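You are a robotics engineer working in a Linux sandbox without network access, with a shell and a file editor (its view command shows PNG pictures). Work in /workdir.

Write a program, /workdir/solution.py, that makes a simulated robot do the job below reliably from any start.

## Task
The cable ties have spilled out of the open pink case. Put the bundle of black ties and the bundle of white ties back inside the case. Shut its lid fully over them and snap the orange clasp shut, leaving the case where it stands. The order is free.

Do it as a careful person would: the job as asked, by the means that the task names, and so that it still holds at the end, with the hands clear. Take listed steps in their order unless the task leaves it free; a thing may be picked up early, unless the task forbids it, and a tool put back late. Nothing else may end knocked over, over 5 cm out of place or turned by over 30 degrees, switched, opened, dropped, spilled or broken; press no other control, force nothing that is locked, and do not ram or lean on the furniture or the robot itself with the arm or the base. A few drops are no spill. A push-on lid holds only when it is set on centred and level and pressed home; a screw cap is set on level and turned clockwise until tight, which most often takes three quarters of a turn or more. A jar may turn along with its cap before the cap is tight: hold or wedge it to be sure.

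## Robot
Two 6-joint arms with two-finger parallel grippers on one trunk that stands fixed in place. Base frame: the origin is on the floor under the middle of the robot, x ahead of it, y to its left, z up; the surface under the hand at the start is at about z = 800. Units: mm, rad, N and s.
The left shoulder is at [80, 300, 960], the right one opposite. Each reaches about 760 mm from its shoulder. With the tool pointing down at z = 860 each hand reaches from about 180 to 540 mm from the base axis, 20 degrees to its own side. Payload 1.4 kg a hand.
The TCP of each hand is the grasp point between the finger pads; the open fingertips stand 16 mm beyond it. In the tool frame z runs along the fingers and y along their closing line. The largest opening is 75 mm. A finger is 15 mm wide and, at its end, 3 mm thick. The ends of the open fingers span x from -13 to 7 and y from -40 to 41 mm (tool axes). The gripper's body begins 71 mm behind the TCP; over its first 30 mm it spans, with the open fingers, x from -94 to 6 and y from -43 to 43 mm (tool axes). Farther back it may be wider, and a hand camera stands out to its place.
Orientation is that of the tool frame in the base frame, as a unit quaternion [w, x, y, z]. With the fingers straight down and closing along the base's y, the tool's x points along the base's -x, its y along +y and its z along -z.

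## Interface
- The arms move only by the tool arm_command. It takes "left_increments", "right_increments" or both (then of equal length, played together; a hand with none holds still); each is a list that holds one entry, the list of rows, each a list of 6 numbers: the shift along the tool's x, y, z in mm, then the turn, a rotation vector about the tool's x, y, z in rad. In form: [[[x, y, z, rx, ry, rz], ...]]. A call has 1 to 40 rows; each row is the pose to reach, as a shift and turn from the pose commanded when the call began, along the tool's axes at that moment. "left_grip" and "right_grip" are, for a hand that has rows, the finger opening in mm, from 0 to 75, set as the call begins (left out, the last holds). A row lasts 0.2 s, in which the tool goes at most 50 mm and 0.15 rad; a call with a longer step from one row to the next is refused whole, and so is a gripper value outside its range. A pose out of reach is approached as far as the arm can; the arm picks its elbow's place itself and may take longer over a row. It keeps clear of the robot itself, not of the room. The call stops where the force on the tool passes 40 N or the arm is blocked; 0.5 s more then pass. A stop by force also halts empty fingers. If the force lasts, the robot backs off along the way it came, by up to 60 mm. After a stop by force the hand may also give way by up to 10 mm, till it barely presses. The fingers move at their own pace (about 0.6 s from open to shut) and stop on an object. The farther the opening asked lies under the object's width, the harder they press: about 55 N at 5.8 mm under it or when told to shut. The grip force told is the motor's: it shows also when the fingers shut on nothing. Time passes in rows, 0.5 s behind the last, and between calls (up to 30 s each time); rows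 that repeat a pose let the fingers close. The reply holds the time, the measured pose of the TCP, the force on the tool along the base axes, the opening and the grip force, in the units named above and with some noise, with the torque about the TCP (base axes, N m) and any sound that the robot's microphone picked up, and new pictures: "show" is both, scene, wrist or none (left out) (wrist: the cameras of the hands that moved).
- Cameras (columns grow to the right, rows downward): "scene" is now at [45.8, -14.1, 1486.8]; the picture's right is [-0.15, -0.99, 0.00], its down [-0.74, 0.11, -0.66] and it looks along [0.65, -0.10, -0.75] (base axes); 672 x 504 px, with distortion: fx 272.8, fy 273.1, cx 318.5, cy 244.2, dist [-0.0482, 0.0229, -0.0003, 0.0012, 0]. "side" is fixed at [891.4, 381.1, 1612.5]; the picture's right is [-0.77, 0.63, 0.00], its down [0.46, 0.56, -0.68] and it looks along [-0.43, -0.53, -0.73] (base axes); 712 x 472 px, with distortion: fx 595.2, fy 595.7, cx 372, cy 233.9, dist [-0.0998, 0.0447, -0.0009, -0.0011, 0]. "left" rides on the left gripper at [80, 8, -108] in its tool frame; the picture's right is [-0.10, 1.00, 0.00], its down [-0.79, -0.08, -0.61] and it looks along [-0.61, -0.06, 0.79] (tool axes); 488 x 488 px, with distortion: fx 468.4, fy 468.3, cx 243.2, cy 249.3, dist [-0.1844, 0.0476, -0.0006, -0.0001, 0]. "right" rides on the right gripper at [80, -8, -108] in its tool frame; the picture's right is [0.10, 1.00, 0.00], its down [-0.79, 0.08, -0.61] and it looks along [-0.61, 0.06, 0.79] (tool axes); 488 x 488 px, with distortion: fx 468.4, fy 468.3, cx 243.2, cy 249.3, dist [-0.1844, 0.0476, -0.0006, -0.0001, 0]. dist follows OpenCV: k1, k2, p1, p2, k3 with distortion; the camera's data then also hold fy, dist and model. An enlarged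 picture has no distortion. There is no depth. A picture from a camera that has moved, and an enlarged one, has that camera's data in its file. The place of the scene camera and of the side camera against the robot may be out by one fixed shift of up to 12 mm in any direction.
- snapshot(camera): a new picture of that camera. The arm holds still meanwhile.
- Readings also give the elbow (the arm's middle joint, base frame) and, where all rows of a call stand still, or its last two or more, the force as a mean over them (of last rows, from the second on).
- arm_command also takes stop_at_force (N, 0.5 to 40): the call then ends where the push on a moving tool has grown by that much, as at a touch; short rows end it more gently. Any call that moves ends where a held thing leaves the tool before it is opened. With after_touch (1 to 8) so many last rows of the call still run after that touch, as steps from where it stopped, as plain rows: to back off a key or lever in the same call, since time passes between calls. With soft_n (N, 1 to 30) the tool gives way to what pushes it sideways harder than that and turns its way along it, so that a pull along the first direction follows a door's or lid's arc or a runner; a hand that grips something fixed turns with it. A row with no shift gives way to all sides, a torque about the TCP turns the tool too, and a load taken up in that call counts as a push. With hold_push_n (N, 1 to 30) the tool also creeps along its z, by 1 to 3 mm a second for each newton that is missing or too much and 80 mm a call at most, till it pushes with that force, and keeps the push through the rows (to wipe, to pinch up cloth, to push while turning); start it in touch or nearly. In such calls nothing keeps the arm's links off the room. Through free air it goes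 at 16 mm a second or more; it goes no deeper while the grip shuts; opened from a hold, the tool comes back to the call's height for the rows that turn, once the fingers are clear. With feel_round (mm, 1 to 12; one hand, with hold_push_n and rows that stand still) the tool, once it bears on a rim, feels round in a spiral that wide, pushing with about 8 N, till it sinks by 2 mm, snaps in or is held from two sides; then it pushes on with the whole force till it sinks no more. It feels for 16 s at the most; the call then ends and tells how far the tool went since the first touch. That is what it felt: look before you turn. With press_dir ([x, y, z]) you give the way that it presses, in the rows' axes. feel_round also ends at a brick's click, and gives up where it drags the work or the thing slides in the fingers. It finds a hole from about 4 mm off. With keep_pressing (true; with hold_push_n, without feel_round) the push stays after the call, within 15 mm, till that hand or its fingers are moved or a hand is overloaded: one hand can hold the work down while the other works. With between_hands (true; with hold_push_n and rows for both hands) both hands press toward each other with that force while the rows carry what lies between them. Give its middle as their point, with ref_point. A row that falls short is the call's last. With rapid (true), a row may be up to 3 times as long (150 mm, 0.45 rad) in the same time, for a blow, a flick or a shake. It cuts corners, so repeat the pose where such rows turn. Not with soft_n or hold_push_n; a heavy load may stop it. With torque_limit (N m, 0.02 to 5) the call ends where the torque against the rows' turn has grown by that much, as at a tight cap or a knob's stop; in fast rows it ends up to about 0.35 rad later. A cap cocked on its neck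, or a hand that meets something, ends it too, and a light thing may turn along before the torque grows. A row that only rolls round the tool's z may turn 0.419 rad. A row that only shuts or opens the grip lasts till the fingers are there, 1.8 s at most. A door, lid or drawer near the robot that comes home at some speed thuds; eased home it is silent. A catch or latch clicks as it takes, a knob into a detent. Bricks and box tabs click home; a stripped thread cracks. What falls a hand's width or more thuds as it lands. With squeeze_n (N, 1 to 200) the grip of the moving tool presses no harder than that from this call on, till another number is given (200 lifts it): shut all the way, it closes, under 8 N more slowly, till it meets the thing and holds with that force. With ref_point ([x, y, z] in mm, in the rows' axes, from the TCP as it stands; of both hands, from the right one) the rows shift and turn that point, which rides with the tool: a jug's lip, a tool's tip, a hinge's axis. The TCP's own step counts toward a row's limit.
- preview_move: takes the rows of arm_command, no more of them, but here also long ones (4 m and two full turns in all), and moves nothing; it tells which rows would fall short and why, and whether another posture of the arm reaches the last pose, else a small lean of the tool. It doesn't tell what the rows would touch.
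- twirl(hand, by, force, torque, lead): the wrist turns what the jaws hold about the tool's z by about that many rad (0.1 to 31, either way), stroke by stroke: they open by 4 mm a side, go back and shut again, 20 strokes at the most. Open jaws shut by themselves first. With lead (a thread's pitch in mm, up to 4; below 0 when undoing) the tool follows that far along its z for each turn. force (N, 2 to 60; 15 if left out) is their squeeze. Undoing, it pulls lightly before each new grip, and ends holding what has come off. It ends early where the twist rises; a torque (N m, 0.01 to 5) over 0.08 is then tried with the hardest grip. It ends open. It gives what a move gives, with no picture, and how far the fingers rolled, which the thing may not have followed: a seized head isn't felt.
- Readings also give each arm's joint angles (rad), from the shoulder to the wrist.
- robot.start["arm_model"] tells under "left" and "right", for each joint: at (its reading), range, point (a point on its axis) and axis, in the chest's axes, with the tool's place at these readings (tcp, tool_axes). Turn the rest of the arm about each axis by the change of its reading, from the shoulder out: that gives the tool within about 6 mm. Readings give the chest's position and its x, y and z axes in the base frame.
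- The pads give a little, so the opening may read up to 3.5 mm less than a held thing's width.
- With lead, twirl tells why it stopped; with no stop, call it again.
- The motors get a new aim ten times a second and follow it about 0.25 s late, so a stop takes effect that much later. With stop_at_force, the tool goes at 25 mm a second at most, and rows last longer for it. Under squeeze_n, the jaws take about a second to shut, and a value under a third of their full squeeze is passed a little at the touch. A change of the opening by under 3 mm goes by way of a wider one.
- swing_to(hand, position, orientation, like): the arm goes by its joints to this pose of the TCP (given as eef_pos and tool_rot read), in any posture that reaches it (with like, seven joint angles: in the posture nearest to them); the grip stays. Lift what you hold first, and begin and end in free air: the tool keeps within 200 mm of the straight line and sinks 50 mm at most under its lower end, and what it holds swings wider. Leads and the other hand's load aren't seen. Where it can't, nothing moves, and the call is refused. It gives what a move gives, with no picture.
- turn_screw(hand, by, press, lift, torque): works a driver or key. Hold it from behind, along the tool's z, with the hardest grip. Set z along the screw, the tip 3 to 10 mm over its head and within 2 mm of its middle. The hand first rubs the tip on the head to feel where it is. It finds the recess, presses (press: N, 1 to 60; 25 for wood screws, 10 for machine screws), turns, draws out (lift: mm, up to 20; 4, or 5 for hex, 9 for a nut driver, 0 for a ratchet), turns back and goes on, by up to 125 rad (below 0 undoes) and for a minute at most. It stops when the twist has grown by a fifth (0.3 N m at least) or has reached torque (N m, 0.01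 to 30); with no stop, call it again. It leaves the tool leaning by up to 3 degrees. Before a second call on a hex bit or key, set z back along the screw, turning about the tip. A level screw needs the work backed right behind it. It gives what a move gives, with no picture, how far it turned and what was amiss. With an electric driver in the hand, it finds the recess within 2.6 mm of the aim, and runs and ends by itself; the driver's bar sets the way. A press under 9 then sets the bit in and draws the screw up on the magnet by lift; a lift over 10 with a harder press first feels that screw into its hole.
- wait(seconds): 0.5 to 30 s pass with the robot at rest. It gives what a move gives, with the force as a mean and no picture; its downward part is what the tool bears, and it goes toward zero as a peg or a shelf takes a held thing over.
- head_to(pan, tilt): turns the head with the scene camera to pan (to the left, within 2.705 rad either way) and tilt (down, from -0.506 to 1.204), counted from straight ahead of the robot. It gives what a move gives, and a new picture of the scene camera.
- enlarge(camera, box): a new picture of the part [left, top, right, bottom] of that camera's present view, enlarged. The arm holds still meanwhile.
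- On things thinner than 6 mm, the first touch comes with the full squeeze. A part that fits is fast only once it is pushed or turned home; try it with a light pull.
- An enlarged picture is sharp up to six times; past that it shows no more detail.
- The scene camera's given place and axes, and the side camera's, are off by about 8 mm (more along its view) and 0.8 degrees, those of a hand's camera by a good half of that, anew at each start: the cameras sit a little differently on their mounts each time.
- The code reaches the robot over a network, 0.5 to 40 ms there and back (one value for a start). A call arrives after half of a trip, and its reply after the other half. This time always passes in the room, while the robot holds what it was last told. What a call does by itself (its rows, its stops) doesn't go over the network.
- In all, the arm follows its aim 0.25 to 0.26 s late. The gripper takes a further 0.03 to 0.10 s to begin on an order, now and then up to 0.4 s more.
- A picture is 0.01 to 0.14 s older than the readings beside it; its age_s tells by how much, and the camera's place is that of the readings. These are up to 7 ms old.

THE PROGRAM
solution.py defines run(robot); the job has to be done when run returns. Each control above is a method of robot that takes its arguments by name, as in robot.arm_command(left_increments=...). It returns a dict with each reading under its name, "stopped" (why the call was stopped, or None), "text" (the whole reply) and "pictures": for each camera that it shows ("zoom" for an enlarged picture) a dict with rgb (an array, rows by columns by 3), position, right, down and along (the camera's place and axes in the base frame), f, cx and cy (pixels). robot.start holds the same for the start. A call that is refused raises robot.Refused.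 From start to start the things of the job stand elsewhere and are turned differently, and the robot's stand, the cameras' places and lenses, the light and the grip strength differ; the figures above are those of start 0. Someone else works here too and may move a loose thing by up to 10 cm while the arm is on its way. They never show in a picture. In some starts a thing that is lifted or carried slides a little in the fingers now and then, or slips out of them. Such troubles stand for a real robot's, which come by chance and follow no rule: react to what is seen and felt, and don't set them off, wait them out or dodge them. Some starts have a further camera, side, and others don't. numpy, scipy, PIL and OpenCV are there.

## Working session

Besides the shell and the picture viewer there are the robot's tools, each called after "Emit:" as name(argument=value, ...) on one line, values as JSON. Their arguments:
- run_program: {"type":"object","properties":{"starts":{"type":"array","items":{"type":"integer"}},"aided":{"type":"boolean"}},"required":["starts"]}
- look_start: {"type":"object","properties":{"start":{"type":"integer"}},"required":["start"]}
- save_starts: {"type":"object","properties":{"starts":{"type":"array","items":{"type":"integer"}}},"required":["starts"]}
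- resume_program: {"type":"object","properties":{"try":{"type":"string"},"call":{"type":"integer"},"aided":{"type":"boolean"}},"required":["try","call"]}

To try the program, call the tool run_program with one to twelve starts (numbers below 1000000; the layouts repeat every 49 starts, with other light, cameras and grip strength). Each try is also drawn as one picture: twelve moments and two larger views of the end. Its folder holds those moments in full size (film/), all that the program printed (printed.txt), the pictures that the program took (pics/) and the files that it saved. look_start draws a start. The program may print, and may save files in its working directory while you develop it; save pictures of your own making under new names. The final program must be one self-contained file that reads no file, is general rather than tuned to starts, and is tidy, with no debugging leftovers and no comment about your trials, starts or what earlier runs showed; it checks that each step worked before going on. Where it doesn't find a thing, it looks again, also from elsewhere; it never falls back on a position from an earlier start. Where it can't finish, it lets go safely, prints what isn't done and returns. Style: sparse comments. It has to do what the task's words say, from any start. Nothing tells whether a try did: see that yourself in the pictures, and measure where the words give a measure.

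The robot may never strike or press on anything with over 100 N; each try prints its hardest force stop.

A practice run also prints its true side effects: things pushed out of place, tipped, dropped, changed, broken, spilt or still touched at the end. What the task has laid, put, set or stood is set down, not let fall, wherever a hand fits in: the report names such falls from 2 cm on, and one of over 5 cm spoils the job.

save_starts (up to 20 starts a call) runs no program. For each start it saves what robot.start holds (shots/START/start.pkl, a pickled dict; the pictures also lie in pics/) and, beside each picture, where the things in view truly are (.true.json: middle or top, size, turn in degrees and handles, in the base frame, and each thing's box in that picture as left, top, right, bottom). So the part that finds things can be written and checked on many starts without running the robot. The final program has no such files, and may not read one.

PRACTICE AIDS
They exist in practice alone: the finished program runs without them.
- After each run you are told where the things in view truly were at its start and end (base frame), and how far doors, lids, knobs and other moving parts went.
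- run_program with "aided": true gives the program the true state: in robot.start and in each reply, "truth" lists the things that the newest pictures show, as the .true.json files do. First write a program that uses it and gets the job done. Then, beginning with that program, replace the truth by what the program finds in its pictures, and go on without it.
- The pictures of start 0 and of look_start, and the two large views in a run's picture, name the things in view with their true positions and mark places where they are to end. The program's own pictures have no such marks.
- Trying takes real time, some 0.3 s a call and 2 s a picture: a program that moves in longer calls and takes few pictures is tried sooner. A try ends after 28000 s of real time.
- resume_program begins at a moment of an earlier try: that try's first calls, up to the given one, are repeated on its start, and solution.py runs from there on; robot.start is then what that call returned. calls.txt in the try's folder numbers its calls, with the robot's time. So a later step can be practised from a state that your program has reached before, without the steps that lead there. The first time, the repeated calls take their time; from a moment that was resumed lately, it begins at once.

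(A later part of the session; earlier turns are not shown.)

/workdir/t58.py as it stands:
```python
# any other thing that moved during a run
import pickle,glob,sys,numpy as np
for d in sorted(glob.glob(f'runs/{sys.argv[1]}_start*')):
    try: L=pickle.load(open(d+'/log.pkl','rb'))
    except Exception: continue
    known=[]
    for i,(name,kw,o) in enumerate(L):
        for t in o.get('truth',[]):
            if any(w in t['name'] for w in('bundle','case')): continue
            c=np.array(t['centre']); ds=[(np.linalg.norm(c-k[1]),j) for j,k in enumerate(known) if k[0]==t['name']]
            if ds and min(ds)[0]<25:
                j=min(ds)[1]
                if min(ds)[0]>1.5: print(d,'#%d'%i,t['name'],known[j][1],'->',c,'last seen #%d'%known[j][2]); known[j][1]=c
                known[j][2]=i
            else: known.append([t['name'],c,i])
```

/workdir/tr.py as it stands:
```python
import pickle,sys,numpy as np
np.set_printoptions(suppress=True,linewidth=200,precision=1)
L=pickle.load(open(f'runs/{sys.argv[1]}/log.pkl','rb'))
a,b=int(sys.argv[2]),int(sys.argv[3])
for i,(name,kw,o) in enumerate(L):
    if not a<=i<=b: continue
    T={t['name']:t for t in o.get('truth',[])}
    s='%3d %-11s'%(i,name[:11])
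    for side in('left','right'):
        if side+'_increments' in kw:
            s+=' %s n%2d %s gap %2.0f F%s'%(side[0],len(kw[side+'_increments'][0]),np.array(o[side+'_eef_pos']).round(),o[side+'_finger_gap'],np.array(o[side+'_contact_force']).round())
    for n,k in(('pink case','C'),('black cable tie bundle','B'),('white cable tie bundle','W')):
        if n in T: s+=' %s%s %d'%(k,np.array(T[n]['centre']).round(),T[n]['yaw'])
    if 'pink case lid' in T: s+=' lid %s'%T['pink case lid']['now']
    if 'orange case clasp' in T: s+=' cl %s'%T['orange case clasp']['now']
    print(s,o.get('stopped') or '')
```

Emit:
run_program(starts=[36,21,27,67,31,39,11,14,2,0,23,44], aided=true)

```text
start 36: the program ran to its end; ended at 328 s after 122 calls; force stops 0; side effects: none; picture: runs/042_start36/film.png
truly, at the start (base frame, mm): black cable tie bundle middle [465.0, 74.0, 806.0], turned -123.0 degrees; pink case middle [653.0, -21.0, 818.0], turned 169.0 degrees; white cable tie bundle middle [696.0, 135.0, 806.0], turned -49.0 degrees; pink case lid middle [637.0, -102.0, 889.0], turned to 110.0 degrees (shut 0.0, open 110.0); orange case clasp middle [542.0, 0.0, 815.0], turned to 70.0 degrees (shut 0.0, open 70.0); wound stator middle [375.0, -322.0, 824.0], turned 179.0 degrees; green pen middle [342.0, 339.0, 804.0], turned -110.0 degrees; wound stator middle [419.0, -321.0, 861.0], turned -88.0 degrees; wound stator middle [335.0, -414.0, 824.0], turned -88.0 degrees; wound stator middle [379.0, -414.0, 861.0], turned 179.0 degrees; wound stator middle [420.0, -229.0, 824.0], turned 178.0 degrees; wound stator middle [463.0, -322.0, 898.0], turned -180.0 degrees; wound stator middle [422.0, -413.0, 898.0], turned 179.0 degrees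; wound stator middle [463.0, -322.0, 824.0], turned 179.0 degrees; wound stator middle [464.0, -230.0, 861.0], turned -92.0 degrees; wound stator middle [466.0, -415.0, 935.0], turned 178.0 degrees
truly, at the end (base frame, mm): black cable tie bundle middle [664.0, 4.0, 810.0], turned 171.0 degrees; pink case middle [662.0, -20.0, 818.0], turned 169.0 degrees; white cable tie bundle middle [657.0, -43.0, 810.0], turned -13.0 degrees; pink case lid middle [661.0, -20.0, 841.0], turned to -0.0 degrees (shut 0.0, open 110.0); orange case clasp middle [560.0, 0.0, 829.0], turned to 0.0 degrees (shut 0.0, open 70.0); wound stator middle [408.0, -506.0, 898.0], turned 180.0 degrees; wound stator middle [422.0, -413.0, 898.0], turned 179.0 degrees; wound stator middle [364.0, -505.0, 861.0], turned -179.0 degrees; wound stator middle [379.0, -414.0, 861.0], turned 179.0 degrees; wound stator middle [452.0, -506.0, 935.0], turned -90.0 degrees; wound stator middle [466.0, -415.0, 935.0], turned 178.0 degrees; wound stator middle [335.0, -414.0, 824.0], turned -88.0 degrees; wound stator middle [320.0, -507.0, 824.0], turned 179.0 degrees; wound stator middle [496.0, -507.0, 972.0], turned -90.0 degrees; wound stator middle [509.0, -414.0, 972.0], turned 180.0 degrees; green pen middle [342.0, 339.0, 804.0], turned -110.0 degrees
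truly, parts that move: pink case lid turns from 0 (shut) to 110 (open) degrees: 110 at the start, -0 to 110 on the way, -0 at the end; orange case clasp turns from 0 (shut) to 70 (open) degrees: 70 at the start, 0 to 70 on the way, 0 at the end; black-grip vice lever turns from 0 (shut) to 100 (open) degrees: 0 at the start, 0 to 0 on the way, 0 at the end

start 21: the program ran to its end; ended at 332 s after 129 calls; force stops 0; side effects: none; picture: runs/042_start21/film.png
truly, at the start (base frame, mm): black cable tie bundle middle [380.0, 215.0, 806.0], turned -144.0 degrees; pink case middle [447.0, -39.0, 818.0], turned -179.0 degrees; white cable tie bundle middle [646.0, 122.0, 806.0], turned 171.0 degrees; pink case lid middle [448.0, -122.0, 889.0], turned to 110.0 degrees (shut 0.0, open 110.0); orange case clasp middle [335.0, -41.0, 815.0], turned to 70.0 degrees (shut 0.0, open 70.0); wound stator middle [375.0, -372.0, 824.0], turned 179.0 degrees; wound stator middle [420.0, -279.0, 824.0], turned 178.0 degrees; green pen middle [342.0, 381.0, 804.0], turned -110.0 degrees; wound stator middle [419.0, -371.0, 861.0], turned -88.0 degrees; wound stator middle [464.0, -280.0, 861.0], turned -92.0 degrees; wound stator middle [463.0, -372.0, 898.0], turned -180.0 degrees; wound stator middle [335.0, -464.0, 824.0], turned -88.0 degrees; wound stator middle [379.0, -464.0, 861.0], turned 179.0 degrees; wound stator middle [463.0, -372.0, 824.0], turned 179.0 degrees; wound stator middle [422.0, -463.0, 898.0], turned 179.0 degrees; wound stator middle [508.0, -279.0, 898.0], turned 179.0 degrees
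truly, at the end (base frame, mm): black cable tie bundle middle [445.0, -24.0, 810.0], turned -179.0 degrees; pink case middle [447.0, -40.0, 818.0], turned -179.0 degrees; white cable tie bundle middle [453.0, -59.0, 810.0], turned 177.0 degrees; pink case lid middle [446.0, -39.0, 841.0], turned to -0.0 degrees (shut 0.0, open 110.0); orange case clasp middle [343.0, -41.0, 829.0], turned to 0.0 degrees (shut 0.0, open 70.0); wound stator middle [422.0, -463.0, 898.0], turned 179.0 degrees; wound stator middle [379.0, -464.0, 861.0], turned 179.0 degrees; wound stator middle [466.0, -465.0, 935.0], turned 178.0 degrees; wound stator middle [335.0, -464.0, 824.0], turned -88.0 degrees; wound stator middle [408.0, -556.0, 898.0], turned 180.0 degrees; wound stator middle [419.0, -371.0, 861.0], turned -88.0 degrees; wound stator middle [364.0, -555.0, 861.0], turned -179.0 degrees; wound stator middle [452.0, -556.0, 935.0], turned -90.0 degrees; wound stator middle [463.0, -372.0, 898.0], turned -180.0 degrees; wound stator middle [509.0, -464.0, 972.0], turned 180.0 degrees; wound stator middle [375.0, -372.0, 824.0], turned 179.0 degrees
truly, parts that move: pink case lid turns from 0 (shut) to 110 (open) degrees: 110 at the start, -0 to 110 on the way, -0 at the end; orange case clasp turns from 0 (shut) to 70 (open) degrees: 70 at the start, 0 to 70 on the way, 0 at the end; black-grip vice lever turns from 0 (shut) to 100 (open) degrees: 0 at the start, 0 to 0 on the way, 0 at the end; black-grip vice jaw slides from -14 (shut) to 2 (open) mm: -0 at the start, -0 to -0 on the way, -0 at the end

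start 27: the program ran to its end; ended at 529 s after 190 calls; force stops 0; side effects: none; picture: runs/042_start27/film.png
truly, at the start (base frame, mm): black cable tie bundle middle [368.0, 5.0, 806.0], turned -20.0 degrees; pink case middle [408.0, -151.0, 818.0], turned -93.0 degrees; white cable tie bundle middle [603.0, 8.0, 806.0], turned 36.0 degrees; pink case lid middle [490.0, -156.0, 889.0], turned to 110.0 degrees (shut 0.0, open 110.0); orange case clasp middle [403.0, -263.0, 815.0], turned to 70.0 degrees (shut 0.0, open 70.0); wound stator middle [420.0, -379.0, 824.0], turned 178.0 degrees; wound stator middle [464.0, -380.0, 861.0], turned -92.0 degrees; wound stator middle [508.0, -379.0, 898.0], turned 179.0 degrees; wound stator middle [508.0, -380.0, 824.0], turned -89.0 degrees; green pen middle [283.0, 242.0, 804.0], turned -110.0 degrees; wound stator middle [552.0, -379.0, 861.0], turned 179.0 degrees; wound stator middle [419.0, -471.0, 861.0], turned -88.0 degrees; wound stator middle [552.0, -381.0, 935.0], turned 180.0 degrees; tally book middle [534.0, 208.0, 804.0], turned -172.0 degrees; wound stator middle [375.0, -472.0, 824.0], turned 179.0 degrees; wound stator middle [463.0, -472.0, 898.0], turned -180.0 degrees
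truly, at the end (base frame, mm): black cable tie bundle middle [435.0, -147.0, 810.0], turned 94.0 degrees; pink case middle [415.0, -149.0, 818.0], turned -89.0 degrees; white cable tie bundle middle [399.0, -153.0, 810.0], turned 91.0 degrees; pink case lid middle [414.0, -149.0, 841.0], turned to -0.0 degrees (shut 0.0, open 110.0); orange case clasp middle [417.0, -253.0, 829.0], turned to 0.0 degrees (shut 0.0, open 70.0); wound stator middle [419.0, -471.0, 861.0], turned -88.0 degrees; wound stator middle [463.0, -472.0, 898.0], turned -180.0 degrees; wound stator middle [422.0, -563.0, 898.0], turned 179.0 degrees; wound stator middle [375.0, -472.0, 824.0], turned 179.0 degrees; wound stator middle [379.0, -564.0, 861.0], turned 179.0 degrees; wound stator middle [466.0, -565.0, 935.0], turned 178.0 degrees; wound stator middle [507.0, -471.0, 935.0], turned 179.0 degrees; slotted stator middle [372.0, 550.0, 836.0], turned -149.0 degrees; wound stator middle [335.0, -564.0, 824.0], turned -88.0 degrees; wound stator middle [464.0, -380.0, 861.0], turned -92.0 degrees; wound stator middle [420.0, -379.0, 824.0], turned 178.0 degrees
truly, parts that move: pink case lid turns from 0 (shut) to 110 (open) degrees: 110 at the start, -0 to 110 on the way, -0 at the end; orange case clasp turns from 0 (shut) to 70 (open) degrees: 70 at the start, 0 to 70 on the way, 0 at the end; black-grip vice lever turns from 0 (shut) to 100 (open) degrees: 0 at the start, 0 to 0 on the way, 0 at the end; black-grip vice jaw slides from -14 (shut) to 2 (open) mm: -0 at the start, -0 to -0 on the way, -0 at the end

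start 67: the program ran to its end; ended at 308 s after 128 calls; force stops 0; side effects: none; picture: runs/042_start67/film.png
truly, at the start (base frame, mm): black cable tie bundle middle [409.0, 36.0, 806.0], turned -83.0 degrees; pink case middle [538.0, -177.0, 818.0], turned -157.0 degrees; white cable tie bundle middle [521.0, -39.0, 806.0], turned 160.0 degrees; pink case lid middle [567.0, -248.0, 892.0], turned to 104.0 degrees (shut 0.0, open 110.0); orange case clasp middle [435.0, -220.0, 815.0], turned to 70.0 degrees (shut 0.0, open 70.0); wound stator middle [470.0, -379.0, 824.0], turned 178.0 degrees; green pen middle [392.0, 201.0, 804.0], turned -110.0 degrees; wound stator middle [514.0, -380.0, 861.0], turned -92.0 degrees; wound stator middle [558.0, -379.0, 898.0], turned 179.0 degrees; wound stator middle [425.0, -472.0, 824.0], turned 179.0 degrees; wound stator middle [469.0, -471.0, 861.0], turned -88.0 degrees; wound stator middle [558.0, -380.0, 824.0], turned -89.0 degrees; wound stator middle [513.0, -472.0, 898.0], turned -180.0 degrees; wound stator middle [513.0, -472.0, 824.0], turned 179.0 degrees; wound stator middle [602.0, -379.0, 861.0], turned 179.0 degrees; wound stator middle [602.0, -381.0, 935.0], turned 180.0 degrees
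truly, at the end (base frame, mm): black cable tie bundle middle [553.0, -196.0, 810.0], turned -157.0 degrees; pink case middle [539.0, -177.0, 818.0], turned -157.0 degrees; white cable tie bundle middle [536.0, -163.0, 810.0], turned -153.0 degrees; pink case lid middle [538.0, -177.0, 841.0], turned to -0.0 degrees (shut 0.0, open 110.0); orange case clasp middle [443.0, -218.0, 829.0], turned to 0.0 degrees (shut 0.0, open 70.0); wound stator middle [469.0, -471.0, 861.0], turned -88.0 degrees; wound stator middle [429.0, -564.0, 861.0], turned 179.0 degrees; wound stator middle [425.0, -472.0, 824.0], turned 179.0 degrees; wound stator middle [472.0, -563.0, 898.0], turned 179.0 degrees; wound stator middle [385.0, -564.0, 824.0], turned -88.0 degrees; slotted stator middle [422.0, 550.0, 836.0], turned -149.0 degrees; wound stator middle [513.0, -472.0, 898.0], turned -180.0 degrees; wound stator middle [516.0, -565.0, 935.0], turned 178.0 degrees; wound stator middle [557.0, -471.0, 935.0], turned 179.0 degrees; wound stator middle [470.0, -379.0, 824.0], turned 178.0 degrees; wound stator middle [514.0, -380.0, 861.0], turned -92.0 degrees
truly, parts that move: pink case lid turns from 0 (shut) to 110 (open) degrees: 104 at the start, -0 to 104 on the way, -0 at the end; orange case clasp turns from 0 (shut) to 70 (open) degrees: 70 at the start, 0 to 70 on the way, 0 at the end; black-grip vice lever turns from 0 (shut) to 100 (open) degrees: 0 at the start, 0 to 0 on the way, 0 at the end

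start 31: the program ran to its end; ended at 362 s after 130 calls; force stops 0; side effects: none; picture: runs/042_start31/film.png
truly, at the start (base frame, mm): black cable tie bundle middle [445.0, 206.0, 806.0], turned -97.0 degrees; pink case middle [572.0, -74.0, 818.0], turned 17.0 degrees; white cable tie bundle middle [588.0, 199.0, 806.0], turned 25.0 degrees; pink case lid middle [549.0, 5.0, 889.0], turned to 110.0 degrees (shut 0.0, open 110.0); orange case clasp middle [680.0, -41.0, 815.0], turned to 70.0 degrees (shut 0.0, open 70.0); wound stator middle [375.0, -372.0, 824.0], turned 179.0 degrees; wound stator middle [420.0, -279.0, 824.0], turned 178.0 degrees; wound stator middle [419.0, -371.0, 861.0], turned -88.0 degrees; green pen middle [342.0, 420.0, 804.0], turned -110.0 degrees; wound stator middle [464.0, -280.0, 861.0], turned -92.0 degrees; wound stator middle [463.0, -372.0, 898.0], turned -180.0 degrees; wound stator middle [335.0, -464.0, 824.0], turned -88.0 degrees; wound stator middle [379.0, -464.0, 861.0], turned 179.0 degrees; wound stator middle [463.0, -372.0, 824.0], turned 179.0 degrees; wound stator middle [508.0, -279.0, 898.0], turned 179.0 degrees; wound stator middle [422.0, -463.0, 898.0], turned 179.0 degrees
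truly, at the end (base frame, mm): black cable tie bundle middle [566.0, -52.0, 810.0], turned -160.0 degrees; pink case middle [575.0, -76.0, 818.0], turned 16.0 degrees; white cable tie bundle middle [572.0, -97.0, 810.0], turned 10.0 degrees; pink case lid middle [576.0, -76.0, 841.0], turned to -0.0 degrees (shut 0.0, open 110.0); orange case clasp middle [675.0, -47.0, 829.0], turned to 0.0 degrees (shut 0.0, open 70.0); wound stator middle [422.0, -463.0, 898.0], turned 179.0 degrees; wound stator middle [379.0, -464.0, 861.0], turned 179.0 degrees; wound stator middle [466.0, -465.0, 935.0], turned 178.0 degrees; wound stator middle [335.0, -464.0, 824.0], turned -88.0 degrees; wound stator middle [408.0, -556.0, 898.0], turned 180.0 degrees; wound stator middle [364.0, -555.0, 861.0], turned -179.0 degrees; wound stator middle [452.0, -556.0, 935.0], turned -90.0 degrees; wound stator middle [419.0, -371.0, 861.0], turned -88.0 degrees; wound stator middle [509.0, -464.0, 972.0], turned 180.0 degrees; wound stator middle [463.0, -372.0, 898.0], turned -180.0 degrees; wound stator middle [375.0, -372.0, 824.0], turned 179.0 degrees
truly, parts that move: pink case lid turns from 0 (shut) to 110 (open) degrees: 110 at the start, -0 to 110 on the way, -0 at the end; orange case clasp turns from 0 (shut) to 70 (open) degrees: 70 at the start, 0 to 70 on the way, 0 at the end; black-grip vice lever turns from 0 (shut) to 100 (open) degrees: 0 at the start, 0 to 0 on the way, 0 at the end; black-grip vice jaw slides from -14 (shut) to 2 (open) mm: -0 at the start, -0 to -0 on the way, -0 at the end

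start 39: the program ran to its end; ended at 483 s after 158 calls; force stops 0; side effects: none; picture: runs/042_start39/film.png
truly, at the start (base frame, mm): black cable tie bundle middle [417.0, 64.0, 806.0], turned -89.0 degrees; pink case middle [709.0, -181.0, 818.0], turned -173.0 degrees; white cable tie bundle middle [587.0, -83.0, 806.0], turned -4.0 degrees; pink case lid middle [718.0, -263.0, 889.0], turned to 110.0 degrees (shut 0.0, open 110.0); orange case clasp middle [597.0, -195.0, 815.0], turned to 70.0 degrees (shut 0.0, open 70.0); wound stator middle [420.0, -379.0, 824.0], turned 178.0 degrees; wound stator middle [464.0, -380.0, 861.0], turned -92.0 degrees; wound stator middle [508.0, -379.0, 898.0], turned 179.0 degrees; wound stator middle [508.0, -380.0, 824.0], turned -89.0 degrees; green pen middle [342.0, 182.0, 804.0], turned -110.0 degrees; wound stator middle [419.0, -471.0, 861.0], turned -88.0 degrees; wound stator middle [552.0, -379.0, 861.0], turned 179.0 degrees; wound stator middle [552.0, -381.0, 935.0], turned 180.0 degrees; wound stator middle [375.0, -472.0, 824.0], turned 179.0 degrees; wound stator middle [463.0, -472.0, 898.0], turned -180.0 degrees; wound stator middle [463.0, -472.0, 824.0], turned 179.0 degrees
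truly, at the end (base frame, mm): black cable tie bundle middle [712.0, -159.0, 810.0], turned -174.0 degrees; pink case middle [715.0, -181.0, 818.0], turned -172.0 degrees; white cable tie bundle middle [715.0, -204.0, 810.0], turned 6.0 degrees; pink case lid middle [714.0, -180.0, 841.0], turned to -0.0 degrees (shut 0.0, open 110.0); orange case clasp middle [612.0, -195.0, 829.0], turned to 0.0 degrees (shut 0.0, open 70.0); wound stator middle [419.0, -471.0, 861.0], turned -88.0 degrees; wound stator middle [463.0, -472.0, 898.0], turned -180.0 degrees; wound stator middle [422.0, -563.0, 898.0], turned 179.0 degrees; wound stator middle [379.0, -564.0, 861.0], turned 179.0 degrees; wound stator middle [375.0, -472.0, 824.0], turned 179.0 degrees; wound stator middle [466.0, -565.0, 935.0], turned 178.0 degrees; slotted stator middle [372.0, 550.0, 836.0], turned -149.0 degrees; wound stator middle [507.0, -471.0, 935.0], turned 179.0 degrees; wound stator middle [335.0, -564.0, 824.0], turned -88.0 degrees; wound stator middle [464.0, -380.0, 861.0], turned -92.0 degrees; wound stator middle [420.0, -379.0, 824.0], turned 178.0 degrees
truly, parts that move: pink case lid turns from 0 (shut) to 110 (open) degrees: 110 at the start, -0 to 110 on the way, -0 at the end; orange case clasp turns from 0 (shut) to 70 (open) degrees: 70 at the start, 0 to 70 on the way, 0 at the end; black-grip vice lever turns from 0 (shut) to 100 (open) degrees: 0 at the start, 0 to 0 on the way, 0 at the end

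start 11: the program ran to its end; ended at 354 s after 126 calls; force stops 0; side effects: none; picture: runs/042_start11/film.png
truly, at the start (base frame, mm): black cable tie bundle middle [394.0, 136.0, 806.0], turned 37.0 degrees; pink case middle [449.0, -87.0, 818.0], turned -157.0 degrees; white cable tie bundle middle [636.0, 41.0, 806.0], turned -77.0 degrees; pink case lid middle [481.0, -163.0, 889.0], turned to 110.0 degrees (shut 0.0, open 110.0); orange case clasp middle [346.0, -131.0, 815.0], turned to 70.0 degrees (shut 0.0, open 70.0); wound stator middle [420.0, -329.0, 824.0], turned 178.0 degrees; wound stator middle [464.0, -330.0, 861.0], turned -92.0 degrees; green pen middle [342.0, 337.0, 804.0], turned -110.0 degrees; wound stator middle [508.0, -329.0, 898.0], turned 179.0 degrees; wound stator middle [419.0, -421.0, 861.0], turned -88.0 degrees; wound stator middle [508.0, -330.0, 824.0], turned -89.0 degrees; wound stator middle [375.0, -422.0, 824.0], turned 179.0 degrees; wound stator middle [463.0, -422.0, 898.0], turned -180.0 degrees; wound stator middle [463.0, -422.0, 824.0], turned 179.0 degrees; wound stator middle [552.0, -329.0, 861.0], turned 179.0 degrees; wound stator middle [552.0, -331.0, 935.0], turned 180.0 degrees
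truly, at the end (base frame, mm): black cable tie bundle middle [459.0, -110.0, 810.0], turned 25.0 degrees; pink case middle [449.0, -87.0, 818.0], turned -157.0 degrees; white cable tie bundle middle [440.0, -76.0, 810.0], turned 24.0 degrees; pink case lid middle [448.0, -87.0, 841.0], turned to -0.0 degrees (shut 0.0, open 110.0); orange case clasp middle [353.0, -128.0, 829.0], turned to 0.0 degrees (shut 0.0, open 70.0); wound stator middle [422.0, -513.0, 898.0], turned 179.0 degrees; wound stator middle [379.0, -514.0, 861.0], turned 179.0 degrees; wound stator middle [466.0, -515.0, 935.0], turned 178.0 degrees; wound stator middle [419.0, -421.0, 861.0], turned -88.0 degrees; wound stator middle [463.0, -422.0, 898.0], turned -180.0 degrees; wound stator middle [335.0, -514.0, 824.0], turned -88.0 degrees; wound stator middle [375.0, -422.0, 824.0], turned 179.0 degrees; wound stator middle [509.0, -514.0, 972.0], turned 180.0 degrees; wound stator middle [507.0, -421.0, 935.0], turned 179.0 degrees; wound stator middle [408.0, -606.0, 898.0], turned 180.0 degrees; wound stator middle [364.0, -605.0, 861.0], turned -179.0 degrees
truly, parts that move: pink case lid turns from 0 (shut) to 110 (open) degrees: 110 at the start, -0 to 110 on the way, -0 at the end; orange case clasp turns from 0 (shut) to 70 (open) degrees: 70 at the start, 0 to 70 on the way, 0 at the end; black-grip vice lever turns from 0 (shut) to 100 (open) degrees: 0 at the start, 0 to 0 on the way, 0 at the end

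start 14: the program ran to its end; ended at 306 s after 116 calls; force stops 0; side effects: none; picture: runs/042_start14/film.png
truly, at the start (base frame, mm): black cable tie bundle middle [372.0, 209.0, 806.0], turned 72.0 degrees; pink case middle [463.0, -115.0, 818.0], turned 165.0 degrees; white cable tie bundle middle [501.0, 87.0, 806.0], turned 70.0 degrees; pink case lid middle [441.0, -195.0, 889.0], turned to 110.0 degrees (shut 0.0, open 110.0); orange case clasp middle [354.0, -86.0, 815.0], turned to 70.0 degrees (shut 0.0, open 70.0); wound stator middle [370.0, -329.0, 824.0], turned 178.0 degrees; wound stator middle [414.0, -330.0, 861.0], turned -92.0 degrees; wound stator middle [325.0, -422.0, 824.0], turned 179.0 degrees; wound stator middle [369.0, -421.0, 861.0], turned -88.0 degrees; green pen middle [292.0, 367.0, 804.0], turned -110.0 degrees; wound stator middle [458.0, -329.0, 898.0], turned 179.0 degrees; wound stator middle [413.0, -422.0, 898.0], turned -180.0 degrees; wound stator middle [458.0, -330.0, 824.0], turned -89.0 degrees; tally book middle [544.0, 333.0, 804.0], turned -172.0 degrees; wound stator middle [413.0, -422.0, 824.0], turned 179.0 degrees; wound stator middle [457.0, -423.0, 861.0], turned 178.0 degrees
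truly, at the end (base frame, mm): black cable tie bundle middle [465.0, -96.0, 810.0], turned -13.0 degrees; pink case middle [466.0, -117.0, 818.0], turned 166.0 degrees; white cable tie bundle middle [455.0, -137.0, 810.0], turned -14.0 degrees; pink case lid middle [465.0, -116.0, 841.0], turned to -0.0 degrees (shut 0.0, open 110.0); orange case clasp middle [364.0, -92.0, 829.0], turned to 0.0 degrees (shut 0.0, open 70.0); wound stator middle [372.0, -513.0, 898.0], turned 179.0 degrees; wound stator middle [416.0, -515.0, 935.0], turned 178.0 degrees; wound stator middle [413.0, -422.0, 898.0], turned -180.0 degrees; wound stator middle [369.0, -421.0, 861.0], turned -88.0 degrees; wound stator middle [329.0, -514.0, 861.0], turned 179.0 degrees; wound stator middle [457.0, -421.0, 935.0], turned 179.0 degrees; wound stator middle [459.0, -514.0, 972.0], turned 180.0 degrees; wound stator middle [325.0, -422.0, 824.0], turned 179.0 degrees; wound stator middle [501.0, -421.0, 972.0], turned 179.0 degrees; wound stator middle [285.0, -514.0, 824.0], turned -88.0 degrees; wound stator middle [503.0, -514.0, 1009.0], turned -89.0 degrees
truly, parts that move: pink case lid turns from 0 (shut) to 110 (open) degrees: 110 at the start, -0 to 110 on the way, -0 at the end; orange case clasp turns from 0 (shut) to 70 (open) degrees: 70 at the start, 0 to 70 on the way, 0 at the end; black-grip vice lever turns from 0 (shut) to 100 (open) degrees: 0 at the start, 0 to 0 on the way, 0 at the end

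start 2: the program ran to its end; ended at 268 s after 106 calls; force stops 0; side effects: none; picture: runs/042_start2/film.png
truly, at the start (base frame, mm): black cable tie bundle middle [344.0, -11.0, 806.0], turned -92.0 degrees; pink case middle [613.0, -176.0, 818.0], turned -169.0 degrees; white cable tie bundle middle [518.0, -38.0, 806.0], turned 0.0 degrees; pink case lid middle [627.0, -257.0, 889.0], turned to 110.0 degrees (shut 0.0, open 110.0); orange case clasp middle [502.0, -196.0, 815.0], turned to 70.0 degrees (shut 0.0, open 70.0); wound stator middle [420.0, -379.0, 824.0], turned 178.0 degrees; wound stator middle [464.0, -380.0, 861.0], turned -92.0 degrees; wound stator middle [508.0, -379.0, 898.0], turned 179.0 degrees; wound stator middle [508.0, -380.0, 824.0], turned -89.0 degrees; green pen middle [342.0, 174.0, 804.0], turned -110.0 degrees; wound stator middle [419.0, -471.0, 861.0], turned -88.0 degrees; wound stator middle [552.0, -379.0, 861.0], turned 179.0 degrees; wound stator middle [375.0, -472.0, 824.0], turned 179.0 degrees; wound stator middle [463.0, -472.0, 898.0], turned -180.0 degrees; wound stator middle [552.0, -381.0, 935.0], turned 180.0 degrees; wound stator middle [463.0, -472.0, 824.0], turned 179.0 degrees
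truly, at the end (base frame, mm): black cable tie bundle middle [626.0, -197.0, 810.0], turned -167.0 degrees; pink case middle [619.0, -175.0, 818.0], turned -167.0 degrees; white cable tie bundle middle [616.0, -157.0, 810.0], turned 13.0 degrees; pink case lid middle [618.0, -175.0, 841.0], turned to -0.0 degrees (shut 0.0, open 110.0); orange case clasp middle [517.0, -198.0, 829.0], turned to 0.0 degrees (shut 0.0, open 70.0); wound stator middle [419.0, -471.0, 861.0], turned -88.0 degrees; wound stator middle [422.0, -563.0, 898.0], turned 179.0 degrees; wound stator middle [463.0, -472.0, 898.0], turned -180.0 degrees; wound stator middle [379.0, -564.0, 861.0], turned 179.0 degrees; wound stator middle [375.0, -472.0, 824.0], turned 179.0 degrees; wound stator middle [466.0, -565.0, 935.0], turned 178.0 degrees; slotted stator middle [372.0, 550.0, 836.0], turned -149.0 degrees; wound stator middle [507.0, -471.0, 935.0], turned 179.0 degrees; wound stator middle [335.0, -564.0, 824.0], turned -88.0 degrees; wound stator middle [509.0, -564.0, 972.0], turned 180.0 degrees; wound stator middle [464.0, -380.0, 861.0], turned -92.0 degrees
truly, parts that move: pink case lid turns from 0 (shut) to 110 (open) degrees: 110 at the start, -0 to 110 on the way, -0 at the end; orange case clasp turns from 0 (shut) to 70 (open) degrees: 70 at the start, 0 to 70 on the way, 0 at the end; black-grip vice lever turns from 0 (shut) to 100 (open) degrees: 0 at the start, 0 to 0 on the way, 0 at the end

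start 0: the program ran to its end; ended at 366 s after 130 calls; force stops 0; side effects: none; picture: runs/042_start0/film.png
truly, at the start (base frame, mm): black cable tie bundle middle [351.0, -72.0, 806.0], turned -103.0 degrees; pink case middle [621.0, -216.0, 818.0], turned -49.0 degrees; white cable tie bundle middle [589.0, -25.0, 806.0], turned -6.0 degrees; pink case lid middle [684.0, -162.0, 889.0], turned to 110.0 degrees (shut 0.0, open 110.0); orange case clasp middle [695.0, -301.0, 815.0], turned to 70.0 degrees (shut 0.0, open 70.0); wound stator middle [420.0, -379.0, 824.0], turned 178.0 degrees; wound stator middle [464.0, -380.0, 861.0], turned -92.0 degrees; wound stator middle [508.0, -379.0, 898.0], turned 179.0 degrees; wound stator middle [508.0, -380.0, 824.0], turned -89.0 degrees; wound stator middle [419.0, -471.0, 861.0], turned -88.0 degrees; wound stator middle [552.0, -379.0, 861.0], turned 179.0 degrees; wound stator middle [552.0, -381.0, 935.0], turned 180.0 degrees; wound stator middle [375.0, -472.0, 824.0], turned 179.0 degrees; wound stator middle [463.0, -472.0, 898.0], turned -180.0 degrees; green pen middle [342.0, 140.0, 804.0], turned -110.0 degrees; wound stator middle [463.0, -472.0, 824.0], turned 179.0 degrees
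truly, at the end (base frame, mm): black cable tie bundle middle [632.0, -201.0, 810.0], turned 130.0 degrees; pink case middle [615.0, -211.0, 818.0], turned -49.0 degrees; white cable tie bundle middle [598.0, -224.0, 810.0], turned -51.0 degrees; pink case lid middle [615.0, -212.0, 841.0], turned to -0.0 degrees (shut 0.0, open 110.0); orange case clasp middle [683.0, -290.0, 829.0], turned to 0.0 degrees (shut 0.0, open 70.0); wound stator middle [419.0, -471.0, 861.0], turned -88.0 degrees; wound stator middle [422.0, -563.0, 898.0], turned 179.0 degrees; wound stator middle [463.0, -472.0, 898.0], turned -180.0 degrees; wound stator middle [379.0, -564.0, 861.0], turned 179.0 degrees; wound stator middle [375.0, -472.0, 824.0], turned 179.0 degrees; wound stator middle [466.0, -565.0, 935.0], turned 178.0 degrees; slotted stator middle [372.0, 550.0, 836.0], turned -149.0 degrees; wound stator middle [507.0, -471.0, 935.0], turned 179.0 degrees; wound stator middle [335.0, -564.0, 824.0], turned -88.0 degrees; wound stator middle [509.0, -564.0, 972.0], turned 180.0 degrees; wound stator middle [464.0, -380.0, 861.0], turned -92.0 degrees
truly, parts that move: pink case lid turns from 0 (shut) to 110 (open) degrees: 110 at the start, -0 to 110 on the way, -0 at the end; orange case clasp turns from 0 (shut) to 70 (open) degrees: 70 at the start, 0 to 70 on the way, 0 at the end; black-grip vice lever turns from 0 (shut) to 100 (open) degrees: 0 at the start, 0 to 0 on the way, 0 at the end; black-grip vice jaw slides from -14 (shut) to 2 (open) mm: -0 at the start, -0 to -0 on the way, -0 at the end

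start 23: the program ran to its end; ended at 564 s after 207 calls; force stops 0; side effects: none; picture: runs/042_start23/film.png
truly, at the start (base frame, mm): black cable tie bundle middle [335.0, -136.0, 806.0], turned -133.0 degrees; pink case middle [645.0, -211.0, 818.0], turned -10.0 degrees; white cable tie bundle middle [480.0, -93.0, 806.0], turned -77.0 degrees; pink case lid middle [661.0, -130.0, 889.0], turned to 110.0 degrees (shut 0.0, open 110.0); orange case clasp middle [756.0, -231.0, 815.0], turned to 70.0 degrees (shut 0.0, open 70.0); wound stator middle [370.0, -379.0, 824.0], turned 178.0 degrees; wound stator middle [414.0, -380.0, 861.0], turned -92.0 degrees; wound stator middle [458.0, -379.0, 898.0], turned 179.0 degrees; wound stator middle [458.0, -380.0, 824.0], turned -89.0 degrees; wound stator middle [325.0, -472.0, 824.0], turned 179.0 degrees; wound stator middle [369.0, -471.0, 861.0], turned -88.0 degrees; green pen middle [292.0, 155.0, 804.0], turned -110.0 degrees; wound stator middle [413.0, -472.0, 898.0], turned -180.0 degrees; wound stator middle [413.0, -472.0, 824.0], turned 179.0 degrees; wound stator middle [502.0, -379.0, 861.0], turned 179.0 degrees; wound stator middle [502.0, -381.0, 935.0], turned 180.0 degrees
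truly, at the end (base frame, mm): black cable tie bundle middle [650.0, -198.0, 810.0], turned 171.0 degrees; pink case middle [638.0, -218.0, 818.0], turned -7.0 degrees; white cable tie bundle middle [639.0, -240.0, 810.0], turned 170.0 degrees; pink case lid middle [639.0, -219.0, 841.0], turned to -0.0 degrees (shut 0.0, open 110.0); orange case clasp middle [742.0, -232.0, 829.0], turned to 0.0 degrees (shut 0.0, open 70.0); wound stator middle [413.0, -472.0, 898.0], turned -180.0 degrees; wound stator middle [369.0, -471.0, 861.0], turned -88.0 degrees; wound stator middle [372.0, -563.0, 898.0], turned 179.0 degrees; wound stator middle [416.0, -565.0, 935.0], turned 178.0 degrees; wound stator middle [457.0, -471.0, 935.0], turned 179.0 degrees; wound stator middle [329.0, -564.0, 861.0], turned 179.0 degrees; wound stator middle [459.0, -564.0, 972.0], turned 180.0 degrees; wound stator middle [325.0, -472.0, 824.0], turned 179.0 degrees; wound stator middle [501.0, -471.0, 972.0], turned 179.0 degrees; wound stator middle [414.0, -380.0, 861.0], turned -92.0 degrees; slotted stator middle [322.0, 550.0, 836.0], turned -149.0 degrees
truly, parts that move: pink case lid turns from 0 (shut) to 110 (open) degrees: 110 at the start, -0 to 110 on the way, -0 at the end; orange case clasp turns from 0 (shut) to 70 (open) degrees: 70 at the start, 0 to 70 on the way, 0 at the end; black-grip vice lever turns from 0 (shut) to 100 (open) degrees: 0 at the start, 0 to 0 on the way, 0 at the end; black-grip vice jaw slides from -14 (shut) to 2 (open) mm: -0 at the start, -0 to -0 on the way, -0 at the end

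start 44: the program ran to its end; ended at 177 s after 58 calls; force stops 0; side effects: none; picture: runs/042_start44/film.png
truly, at the start (base frame, mm): black cable tie bundle middle [361.0, 3.0, 806.0], turned 26.0 degrees; pink case middle [623.0, -175.0, 818.0], turned -13.0 degrees; white cable tie bundle middle [647.0, 5.0, 806.0], turned -119.0 degrees; pink case lid middle [642.0, -95.0, 889.0], turned to 110.0 degrees (shut 0.0, open 110.0); orange case clasp middle [733.0, -200.0, 815.0], turned to 70.0 degrees (shut 0.0, open 70.0); wound stator middle [370.0, -329.0, 824.0], turned 178.0 degrees; wound stator middle [414.0, -330.0, 861.0], turned -92.0 degrees; wound stator middle [325.0, -422.0, 824.0], turned 179.0 degrees; wound stator middle [369.0, -421.0, 861.0], turned -88.0 degrees; wound stator middle [458.0, -329.0, 898.0], turned 179.0 degrees; green pen middle [292.0, 208.0, 804.0], turned -110.0 degrees; wound stator middle [413.0, -422.0, 898.0], turned -180.0 degrees; wound stator middle [458.0, -330.0, 824.0], turned -89.0 degrees; wound stator middle [413.0, -422.0, 824.0], turned 179.0 degrees; wound stator middle [457.0, -423.0, 861.0], turned 178.0 degrees; wound stator middle [502.0, -329.0, 861.0], turned 179.0 degrees
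truly, at the end (base frame, mm): black cable tie bundle middle [614.0, -193.0, 810.0], turned -12.0 degrees; pink case middle [623.0, -175.0, 818.0], turned -13.0 degrees; white cable tie bundle middle [647.0, 5.0, 806.0], turned -119.0 degrees; pink case lid middle [642.0, -95.0, 889.0], turned to 110.0 degrees (shut 0.0, open 110.0); orange case clasp middle [733.0, -200.0, 815.0], turned to 70.0 degrees (shut 0.0, open 70.0); wound stator middle [372.0, -513.0, 898.0], turned 179.0 degrees; wound stator middle [416.0, -515.0, 935.0], turned 178.0 degrees; wound stator middle [413.0, -422.0, 898.0], turned -180.0 degrees; wound stator middle [329.0, -514.0, 861.0], turned 179.0 degrees; wound stator middle [369.0, -421.0, 861.0], turned -88.0 degrees; wound stator middle [459.0, -514.0, 972.0], turned 180.0 degrees; wound stator middle [457.0, -421.0, 935.0], turned 179.0 degrees; wound stator middle [325.0, -422.0, 824.0], turned 179.0 degrees; wound stator middle [285.0, -514.0, 824.0], turned -88.0 degrees; wound stator middle [402.0, -606.0, 935.0], turned -90.0 degrees; wound stator middle [358.0, -606.0, 898.0], turned 180.0 degrees
truly, parts that move: pink case lid turns from 0 (shut) to 110 (open) degrees: 110 at the start, 110 to 110 on the way, 110 at the end; orange case clasp turns from 0 (shut) to 70 (open) degrees: 70 at the start, 70 to 70 on the way, 70 at the end; black-grip vice lever turns from 0 (shut) to 100 (open) degrees: 0 at the start, 0 to 0 on the way, 0 at the end
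Stopped: the hand camera does not find the case. Not done: putting the bundles in, shutting the lid, shutting the clasp.
```

```bash
cd /workdir; python3 sm.py 042; python3 t58.py 042; cat runs/042_start44/log.txt | cut -c1-200; python3 tr.py 042_start44 24 58
```

```text
042_start44 c3 G25 R nofit#37 nofit#43 nofit#49 nofit#55 Stopped: the hand camera does not find the case. Not done: p
042_start2 c4 G25 R c4 G25 inplace0.072 R [#65thud] lid-0 share8l share6l cl71 h(5,0.8) cl6 h(4,0.0) cl0 S1 
042_start67 c3 G25 R c6 G25 R lid0 share8l share6l cl70 h(5,0.8) cl7 h(2,0.8) cl5 h(5,0.8) cl1 S1 
042_start21 c4 G25 R c6 G0 c10 G25 R lid0 share9r cl74 h(7,1.2) cl2 h(2,0.4) cl1 S1 
042_start36 c8 G25 R c5 G25 R [#77thud] lid0 share8r cl72 h(6,0.8) cl20 h(5,0.1) cl1 h(5,0.0) cl1 S1 
042_start14 c4 G25 R c5 G25 R [#71thud] lid0 share6l share5l cl70 h(5,0.8) cl2 h(3,0.8) cl1 S1 
042_start0 c4 G25 R c7 G25 R [#70thud] lid0 sl sl share22r share29r cl68 h(18,2.0) cl1 h(2,0.7) cl2 S1 sl sl 
042_start31 c4 G25 R c11 G26 R [#73thud] lid-0 share8l share12l cl72 h(9,0.8) cl24 h(8,0.8) cl10 h(7,0.7) cl0 S-2 
042_start11 c3 G0 c2 G25 R c7 G25 R [#89thud] lid-0 share10l cl71 h(6,0.9) cl1 h(3,0.7) cl1 S2 
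042_start39 c4 G25 R c7 G25 [#45stopped in row 1 (right hand): the held thing left the tool;] draw c9 G25 R lid96 lid0 share9l share8l cl70 h(5,0.8) cl4 h(4,0.0) cl1 S0 
042_start27 c1 G25 R c8 G25 R [#68thud] lid0 share8r share10l cl72 h(41,1.0) cl69 h(53,1.0) cl70 h(56,0.2) cl71 S70 share10r cl72 h(10,0.8) cl1 h(1,0.6) cl4 h(5,0.0) cl38 h(8,0.8) cl1 h(5,0.8) cl3 S1 
042_start23 c4 G25 R c6 G25 R [#74thud] lid-0 sl sl share37r share37r cl76 h(33,1.7) cl75 h(37,1.7) cl74 h(40,1.9) cl73 S70 sl sl share15r cl75 h(18,1.7) cl74 h(12,2.0) cl-2 h(1,0.7) cl0 S-1 sl sl 
#4 survey black [354.  18. 806.] 0.87
#4 survey white [637.74  16.42 806.  ] 0.71
#4 plan_carry right [-11.32  -0.51  -0.01   0.29  -0.15   0.4   -0.53 -16.87   1.12  -0.04   0.01  -0.02   0.01] 6.4
#7 look case 620 0.99 [ 0.1 -0.1  0. ] [109.1  72.1] gaze -0.82
#10 look case 1012 0.99 [-0.4  0.2  0. ] [109.6  70.4] gaze -0.78
#10 plan_carry right [ 0.44 -0.57  0.01 -0.11  0.19  0.24  2.36 -6.85  0.22 -0.05  0.    0.04  0.34] 5.4
#13 look for black [-3.9 -1.8  0. ] 0.88
#13 exact [ -0.15  -0.54   0.01   0.    -0.13   0.17   1.83 -14.99   0.    -0.09   0.    -0.03   0.34] 3.4
#19 gripped 24.9 [0.7 2.7 1.7]
#23 look case 488 1.0 [0.7 0.  0. ] [109.9  71.2] gaze -0.82
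#23 lay [  0.03 -17.71   0.     0.01   0.    -0.09   0.39] 0.7951675803732315 INHAND [10.  5.  9.] yaw 0 tilt 42
#26 in place 0.042
#28 release 24.9 [-1.5  0.3  0.3] INHAND [ 10. -13.   1.] yaw 0 tilt 5
#30 plan_look right  3.8
#33 look case 836 0.99 [-0.9  0.2  0. ] [109.4  70.7] gaze -0.71
#33 inside black [ -3.5 -20.6   9. ] 0 0.8 TRUE [ -5. -20.  10.] yaw 1 tilt 0
#33 inside white [-49.9  76.1  32.3] 60 0.15 TRUE [-17. 181.   6.] yaw 74 tilt 0
#33 plan_carry right [46.31 -0.88 -0.25 -0.45  6.    0.02  8.68 19.06  9.55  0.01  0.1   0.27  0.27] 32.4
#33 plan_move left [41.21 -0.8  -0.25 -0.45  0.    0.3  -0.11 -0.62  0.91] 17.9
#37 look case 224 0.28 None [120.3 -10.3] gaze -0.76
#40 survey black [ 672.   -192.77  831.39] 0.23
#40 survey white [637.73  16.74 806.  ] 0.71
#43 look case 296 0.31 None [103.2  28.8] gaze -0.83
#46 survey black [ 672.   -192.91  831.39] 0.23
#46 survey white [637.73  16.74 806.  ] 0.71
#49 look case 160 0.25 None [118.8  69.1] gaze -0.75
#52 survey black [ 672.   -192.91  831.39] 0.23
#52 survey white [637.73  16.74 806.  ] 0.71
#55 look case 260 0.29 None [99.3 81.6] gaze -0.86
#58 survey black [ 672.   -193.2   831.39] 0.23
#58 survey white [637.73  16.74 806.  ] 0.71
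 24 arm_command r n12 [ 613. -188.  884.] gap 25 F[8. 2. 0.] C[ 623. -175.  818.] -13 B[ 617. -192.  871.] -12 W[647.   5. 806.] -119 lid 110.0 cl 70.0 
 25 wait        C[ 623. -175.  818.] -13 B[ 617. -192.  871.] -12 W[647.   5. 806.] -119 lid 110.0 cl 70.0 
 26 snapshot    C[ 623. -175.  818.] -13 B[ 617. -192.  871.] -12 W[647.   5. 806.] -119 lid 110.0 cl 70.0 
 27 arm_command r n 4 [ 611. -189.  839.] gap 25 F[ 1. -0.  2.] C[ 623. -175.  818.] -13 B[ 615. -193.  827.] -12 W[647.   5. 806.] -119 lid 110.0 cl 70.0 
 28 arm_command r n 4 [ 611. -188.  828.] gap 25 F[2. 0. 1.] C[ 623. -175.  818.] -13 B[ 615. -193.  816.] -12 W[647.   5. 806.] -119 lid 110.0 cl 70.0 
 29 arm_command r n 2 [ 611. -188.  826.] gap 37 F[-4. -2.  0.] C[ 623. -175.  818.] -13 B[ 614. -193.  810.] -12 W[647.   5. 806.] -119 lid 110.0 cl 70.0 
 30 arm_command r n 5 [ 606. -186.  886.] gap 37 F[ 9.  4. -0.] C[ 623. -175.  818.] -13 B[ 614. -193.  810.] -12 W[647.   5. 806.] -119 lid 110.0 cl 70.0 
 31 arm_command r n 8 [ 516. -197.  915.] gap 75 F[-7. -1. -3.] C[ 623. -175.  818.] -13 B[ 614. -193.  810.] -12 W[647.   5. 806.] -119 lid 110.0 cl 70.0 
 32 wait        C[ 623. -175.  818.] -13 B[ 614. -193.  810.] -12 W[647.   5. 806.] -119 lid 110.0 cl 70.0 
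 33 snapshot    C[ 623. -175.  818.] -13 B[ 614. -193.  810.] -12 W[647.   5. 806.] -119 lid 110.0 cl 70.0 
 34 arm_command r n16 [ 254. -433. 1077.] gap 75 F[ 2. -0.  3.] C[ 623. -175.  818.] -13 B[ 614. -193.  810.] -12 W[647.   5. 806.] -119 lid 110.0 cl 70.0 
 35 arm_command l n25 [ 498. -152.  998.] gap 75 F[-11.   8.  -4.] C[ 623. -175.  818.] -13 B[ 614. -193.  810.] -12 W[647.   5. 806.] -119 lid 110.0 cl 70.0 
 36 wait        C[ 623. -175.  818.] -13 B[ 614. -193.  810.] -12 W[647.   5. 806.] -119 lid 110.0 cl 70.0 
 37 snapshot    C[ 623. -175.  818.] -13 B[ 614. -193.  810.] -12 W[647.   5. 806.] -119 lid 110.0 cl 70.0 
 38 arm_command l n25 [ 253.  433. 1078.] gap 75 F[ 2. -3. -0.] C[ 623. -175.  818.] -13 B[ 614. -193.  810.] -12 W[647.   5. 806.] -119 lid 110.0 cl 70.0 
 39 head_to     C[ 623. -175.  818.] -13 B[ 614. -193.  810.] -12 W[647.   5. 806.] -119 lid 110.0 cl 70.0 
 40 enlarge     C[ 623. -175.  818.] -13 B[ 614. -193.  810.] -12 W[647.   5. 806.] -119 lid 110.0 cl 70.0 
 41 arm_command l n27 [ 490.  -72. 1007.] gap 75 F[ 3. -6.  2.] C[ 623. -175.  818.] -13 B[ 614. -193.  810.] -12 W[647.   5. 806.] -119 lid 110.0 cl 70.0 
 42 wait        C[ 623. -175.  818.] -13 B[ 614. -193.  810.] -12 W[647.   5. 806.] -119 lid 110.0 cl 70.0 
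 43 snapshot    C[ 623. -175.  818.] -13 B[ 614. -193.  810.] -12 W[647.   5. 806.] -119 lid 110.0 cl 70.0 
 44 arm_command l n27 [ 254.  434. 1078.] gap 75 F[2. 0. 3.] C[ 623. -175.  818.] -13 B[ 614. -193.  810.] -12 W[647.   5. 806.] -119 lid 110.0 cl 70.0 
 45 head_to     C[ 623. -175.  818.] -13 B[ 614. -193.  810.] -12 W[647.   5. 806.] -119 lid 110.0 cl 70.0 
 46 enlarge     C[ 623. -175.  818.] -13 B[ 614. -193.  810.] -12 W[647.   5. 806.] -119 lid 110.0 cl 70.0 
 47 arm_command l n24 [ 493. -141.  996.] gap 75 F[-10.   7.  -3.] C[ 623. -175.  818.] -13 B[ 614. -193.  810.] -12 W[647.   5. 806.] -119 lid 110.0 cl 70.0 
 48 wait        C[ 623. -175.  818.] -13 B[ 614. -193.  810.] -12 W[647.   5. 806.] -119 lid 110.0 cl 70.0 
 49 snapshot    C[ 623. -175.  818.] -13 B[ 614. -193.  810.] -12 W[647.   5. 806.] -119 lid 110.0 cl 70.0 
 50 arm_command l n24 [ 254.  434. 1079.] gap 75 F[2. 0. 2.] C[ 623. -175.  818.] -13 B[ 614. -193.  810.] -12 W[647.   5. 806.] -119 lid 110.0 cl 70.0 
 51 head_to     C[ 623. -175.  818.] -13 B[ 614. -193.  810.] -12 W[647.   5. 806.] -119 lid 110.0 cl 70.0 
 52 enlarge     C[ 623. -175.  818.] -13 B[ 614. -193.  810.] -12 W[647.   5. 806.] -119 lid 110.0 cl 70.0 
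 53 arm_command l n28 [ 530.  -74. 1021.] gap 75 F[-8.  9. -2.] C[ 623. -175.  818.] -13 B[ 614. -193.  810.] -12 W[647.   5. 806.] -119 lid 110.0 cl 70.0 
 54 wait        C[ 623. -175.  818.] -13 B[ 614. -193.  810.] -12 W[647.   5. 806.] -119 lid 110.0 cl 70.0 
 55 snapshot    C[ 623. -175.  818.] -13 B[ 614. -193.  810.] -12 W[647.   5. 806.] -119 lid 110.0 cl 70.0 
 56 arm_command l n28 [ 254.  433. 1079.] gap 75 F[4. 0. 3.] C[ 623. -175.  818.] -13 B[ 614. -193.  810.] -12 W[647.   5. 806.] -119 lid 110.0 cl 70.0 
 57 head_to     C[ 623. -175.  818.] -13 B[ 614. -193.  810.] -12 W[647.   5. 806.] -119 lid 110.0 cl 70.0 
 58 enlarge     C[ 623. -175.  818.] -13 B[ 614. -193.  810.] -12 W[647.   5. 806.] -119 lid 110.0 cl 70.0 
```

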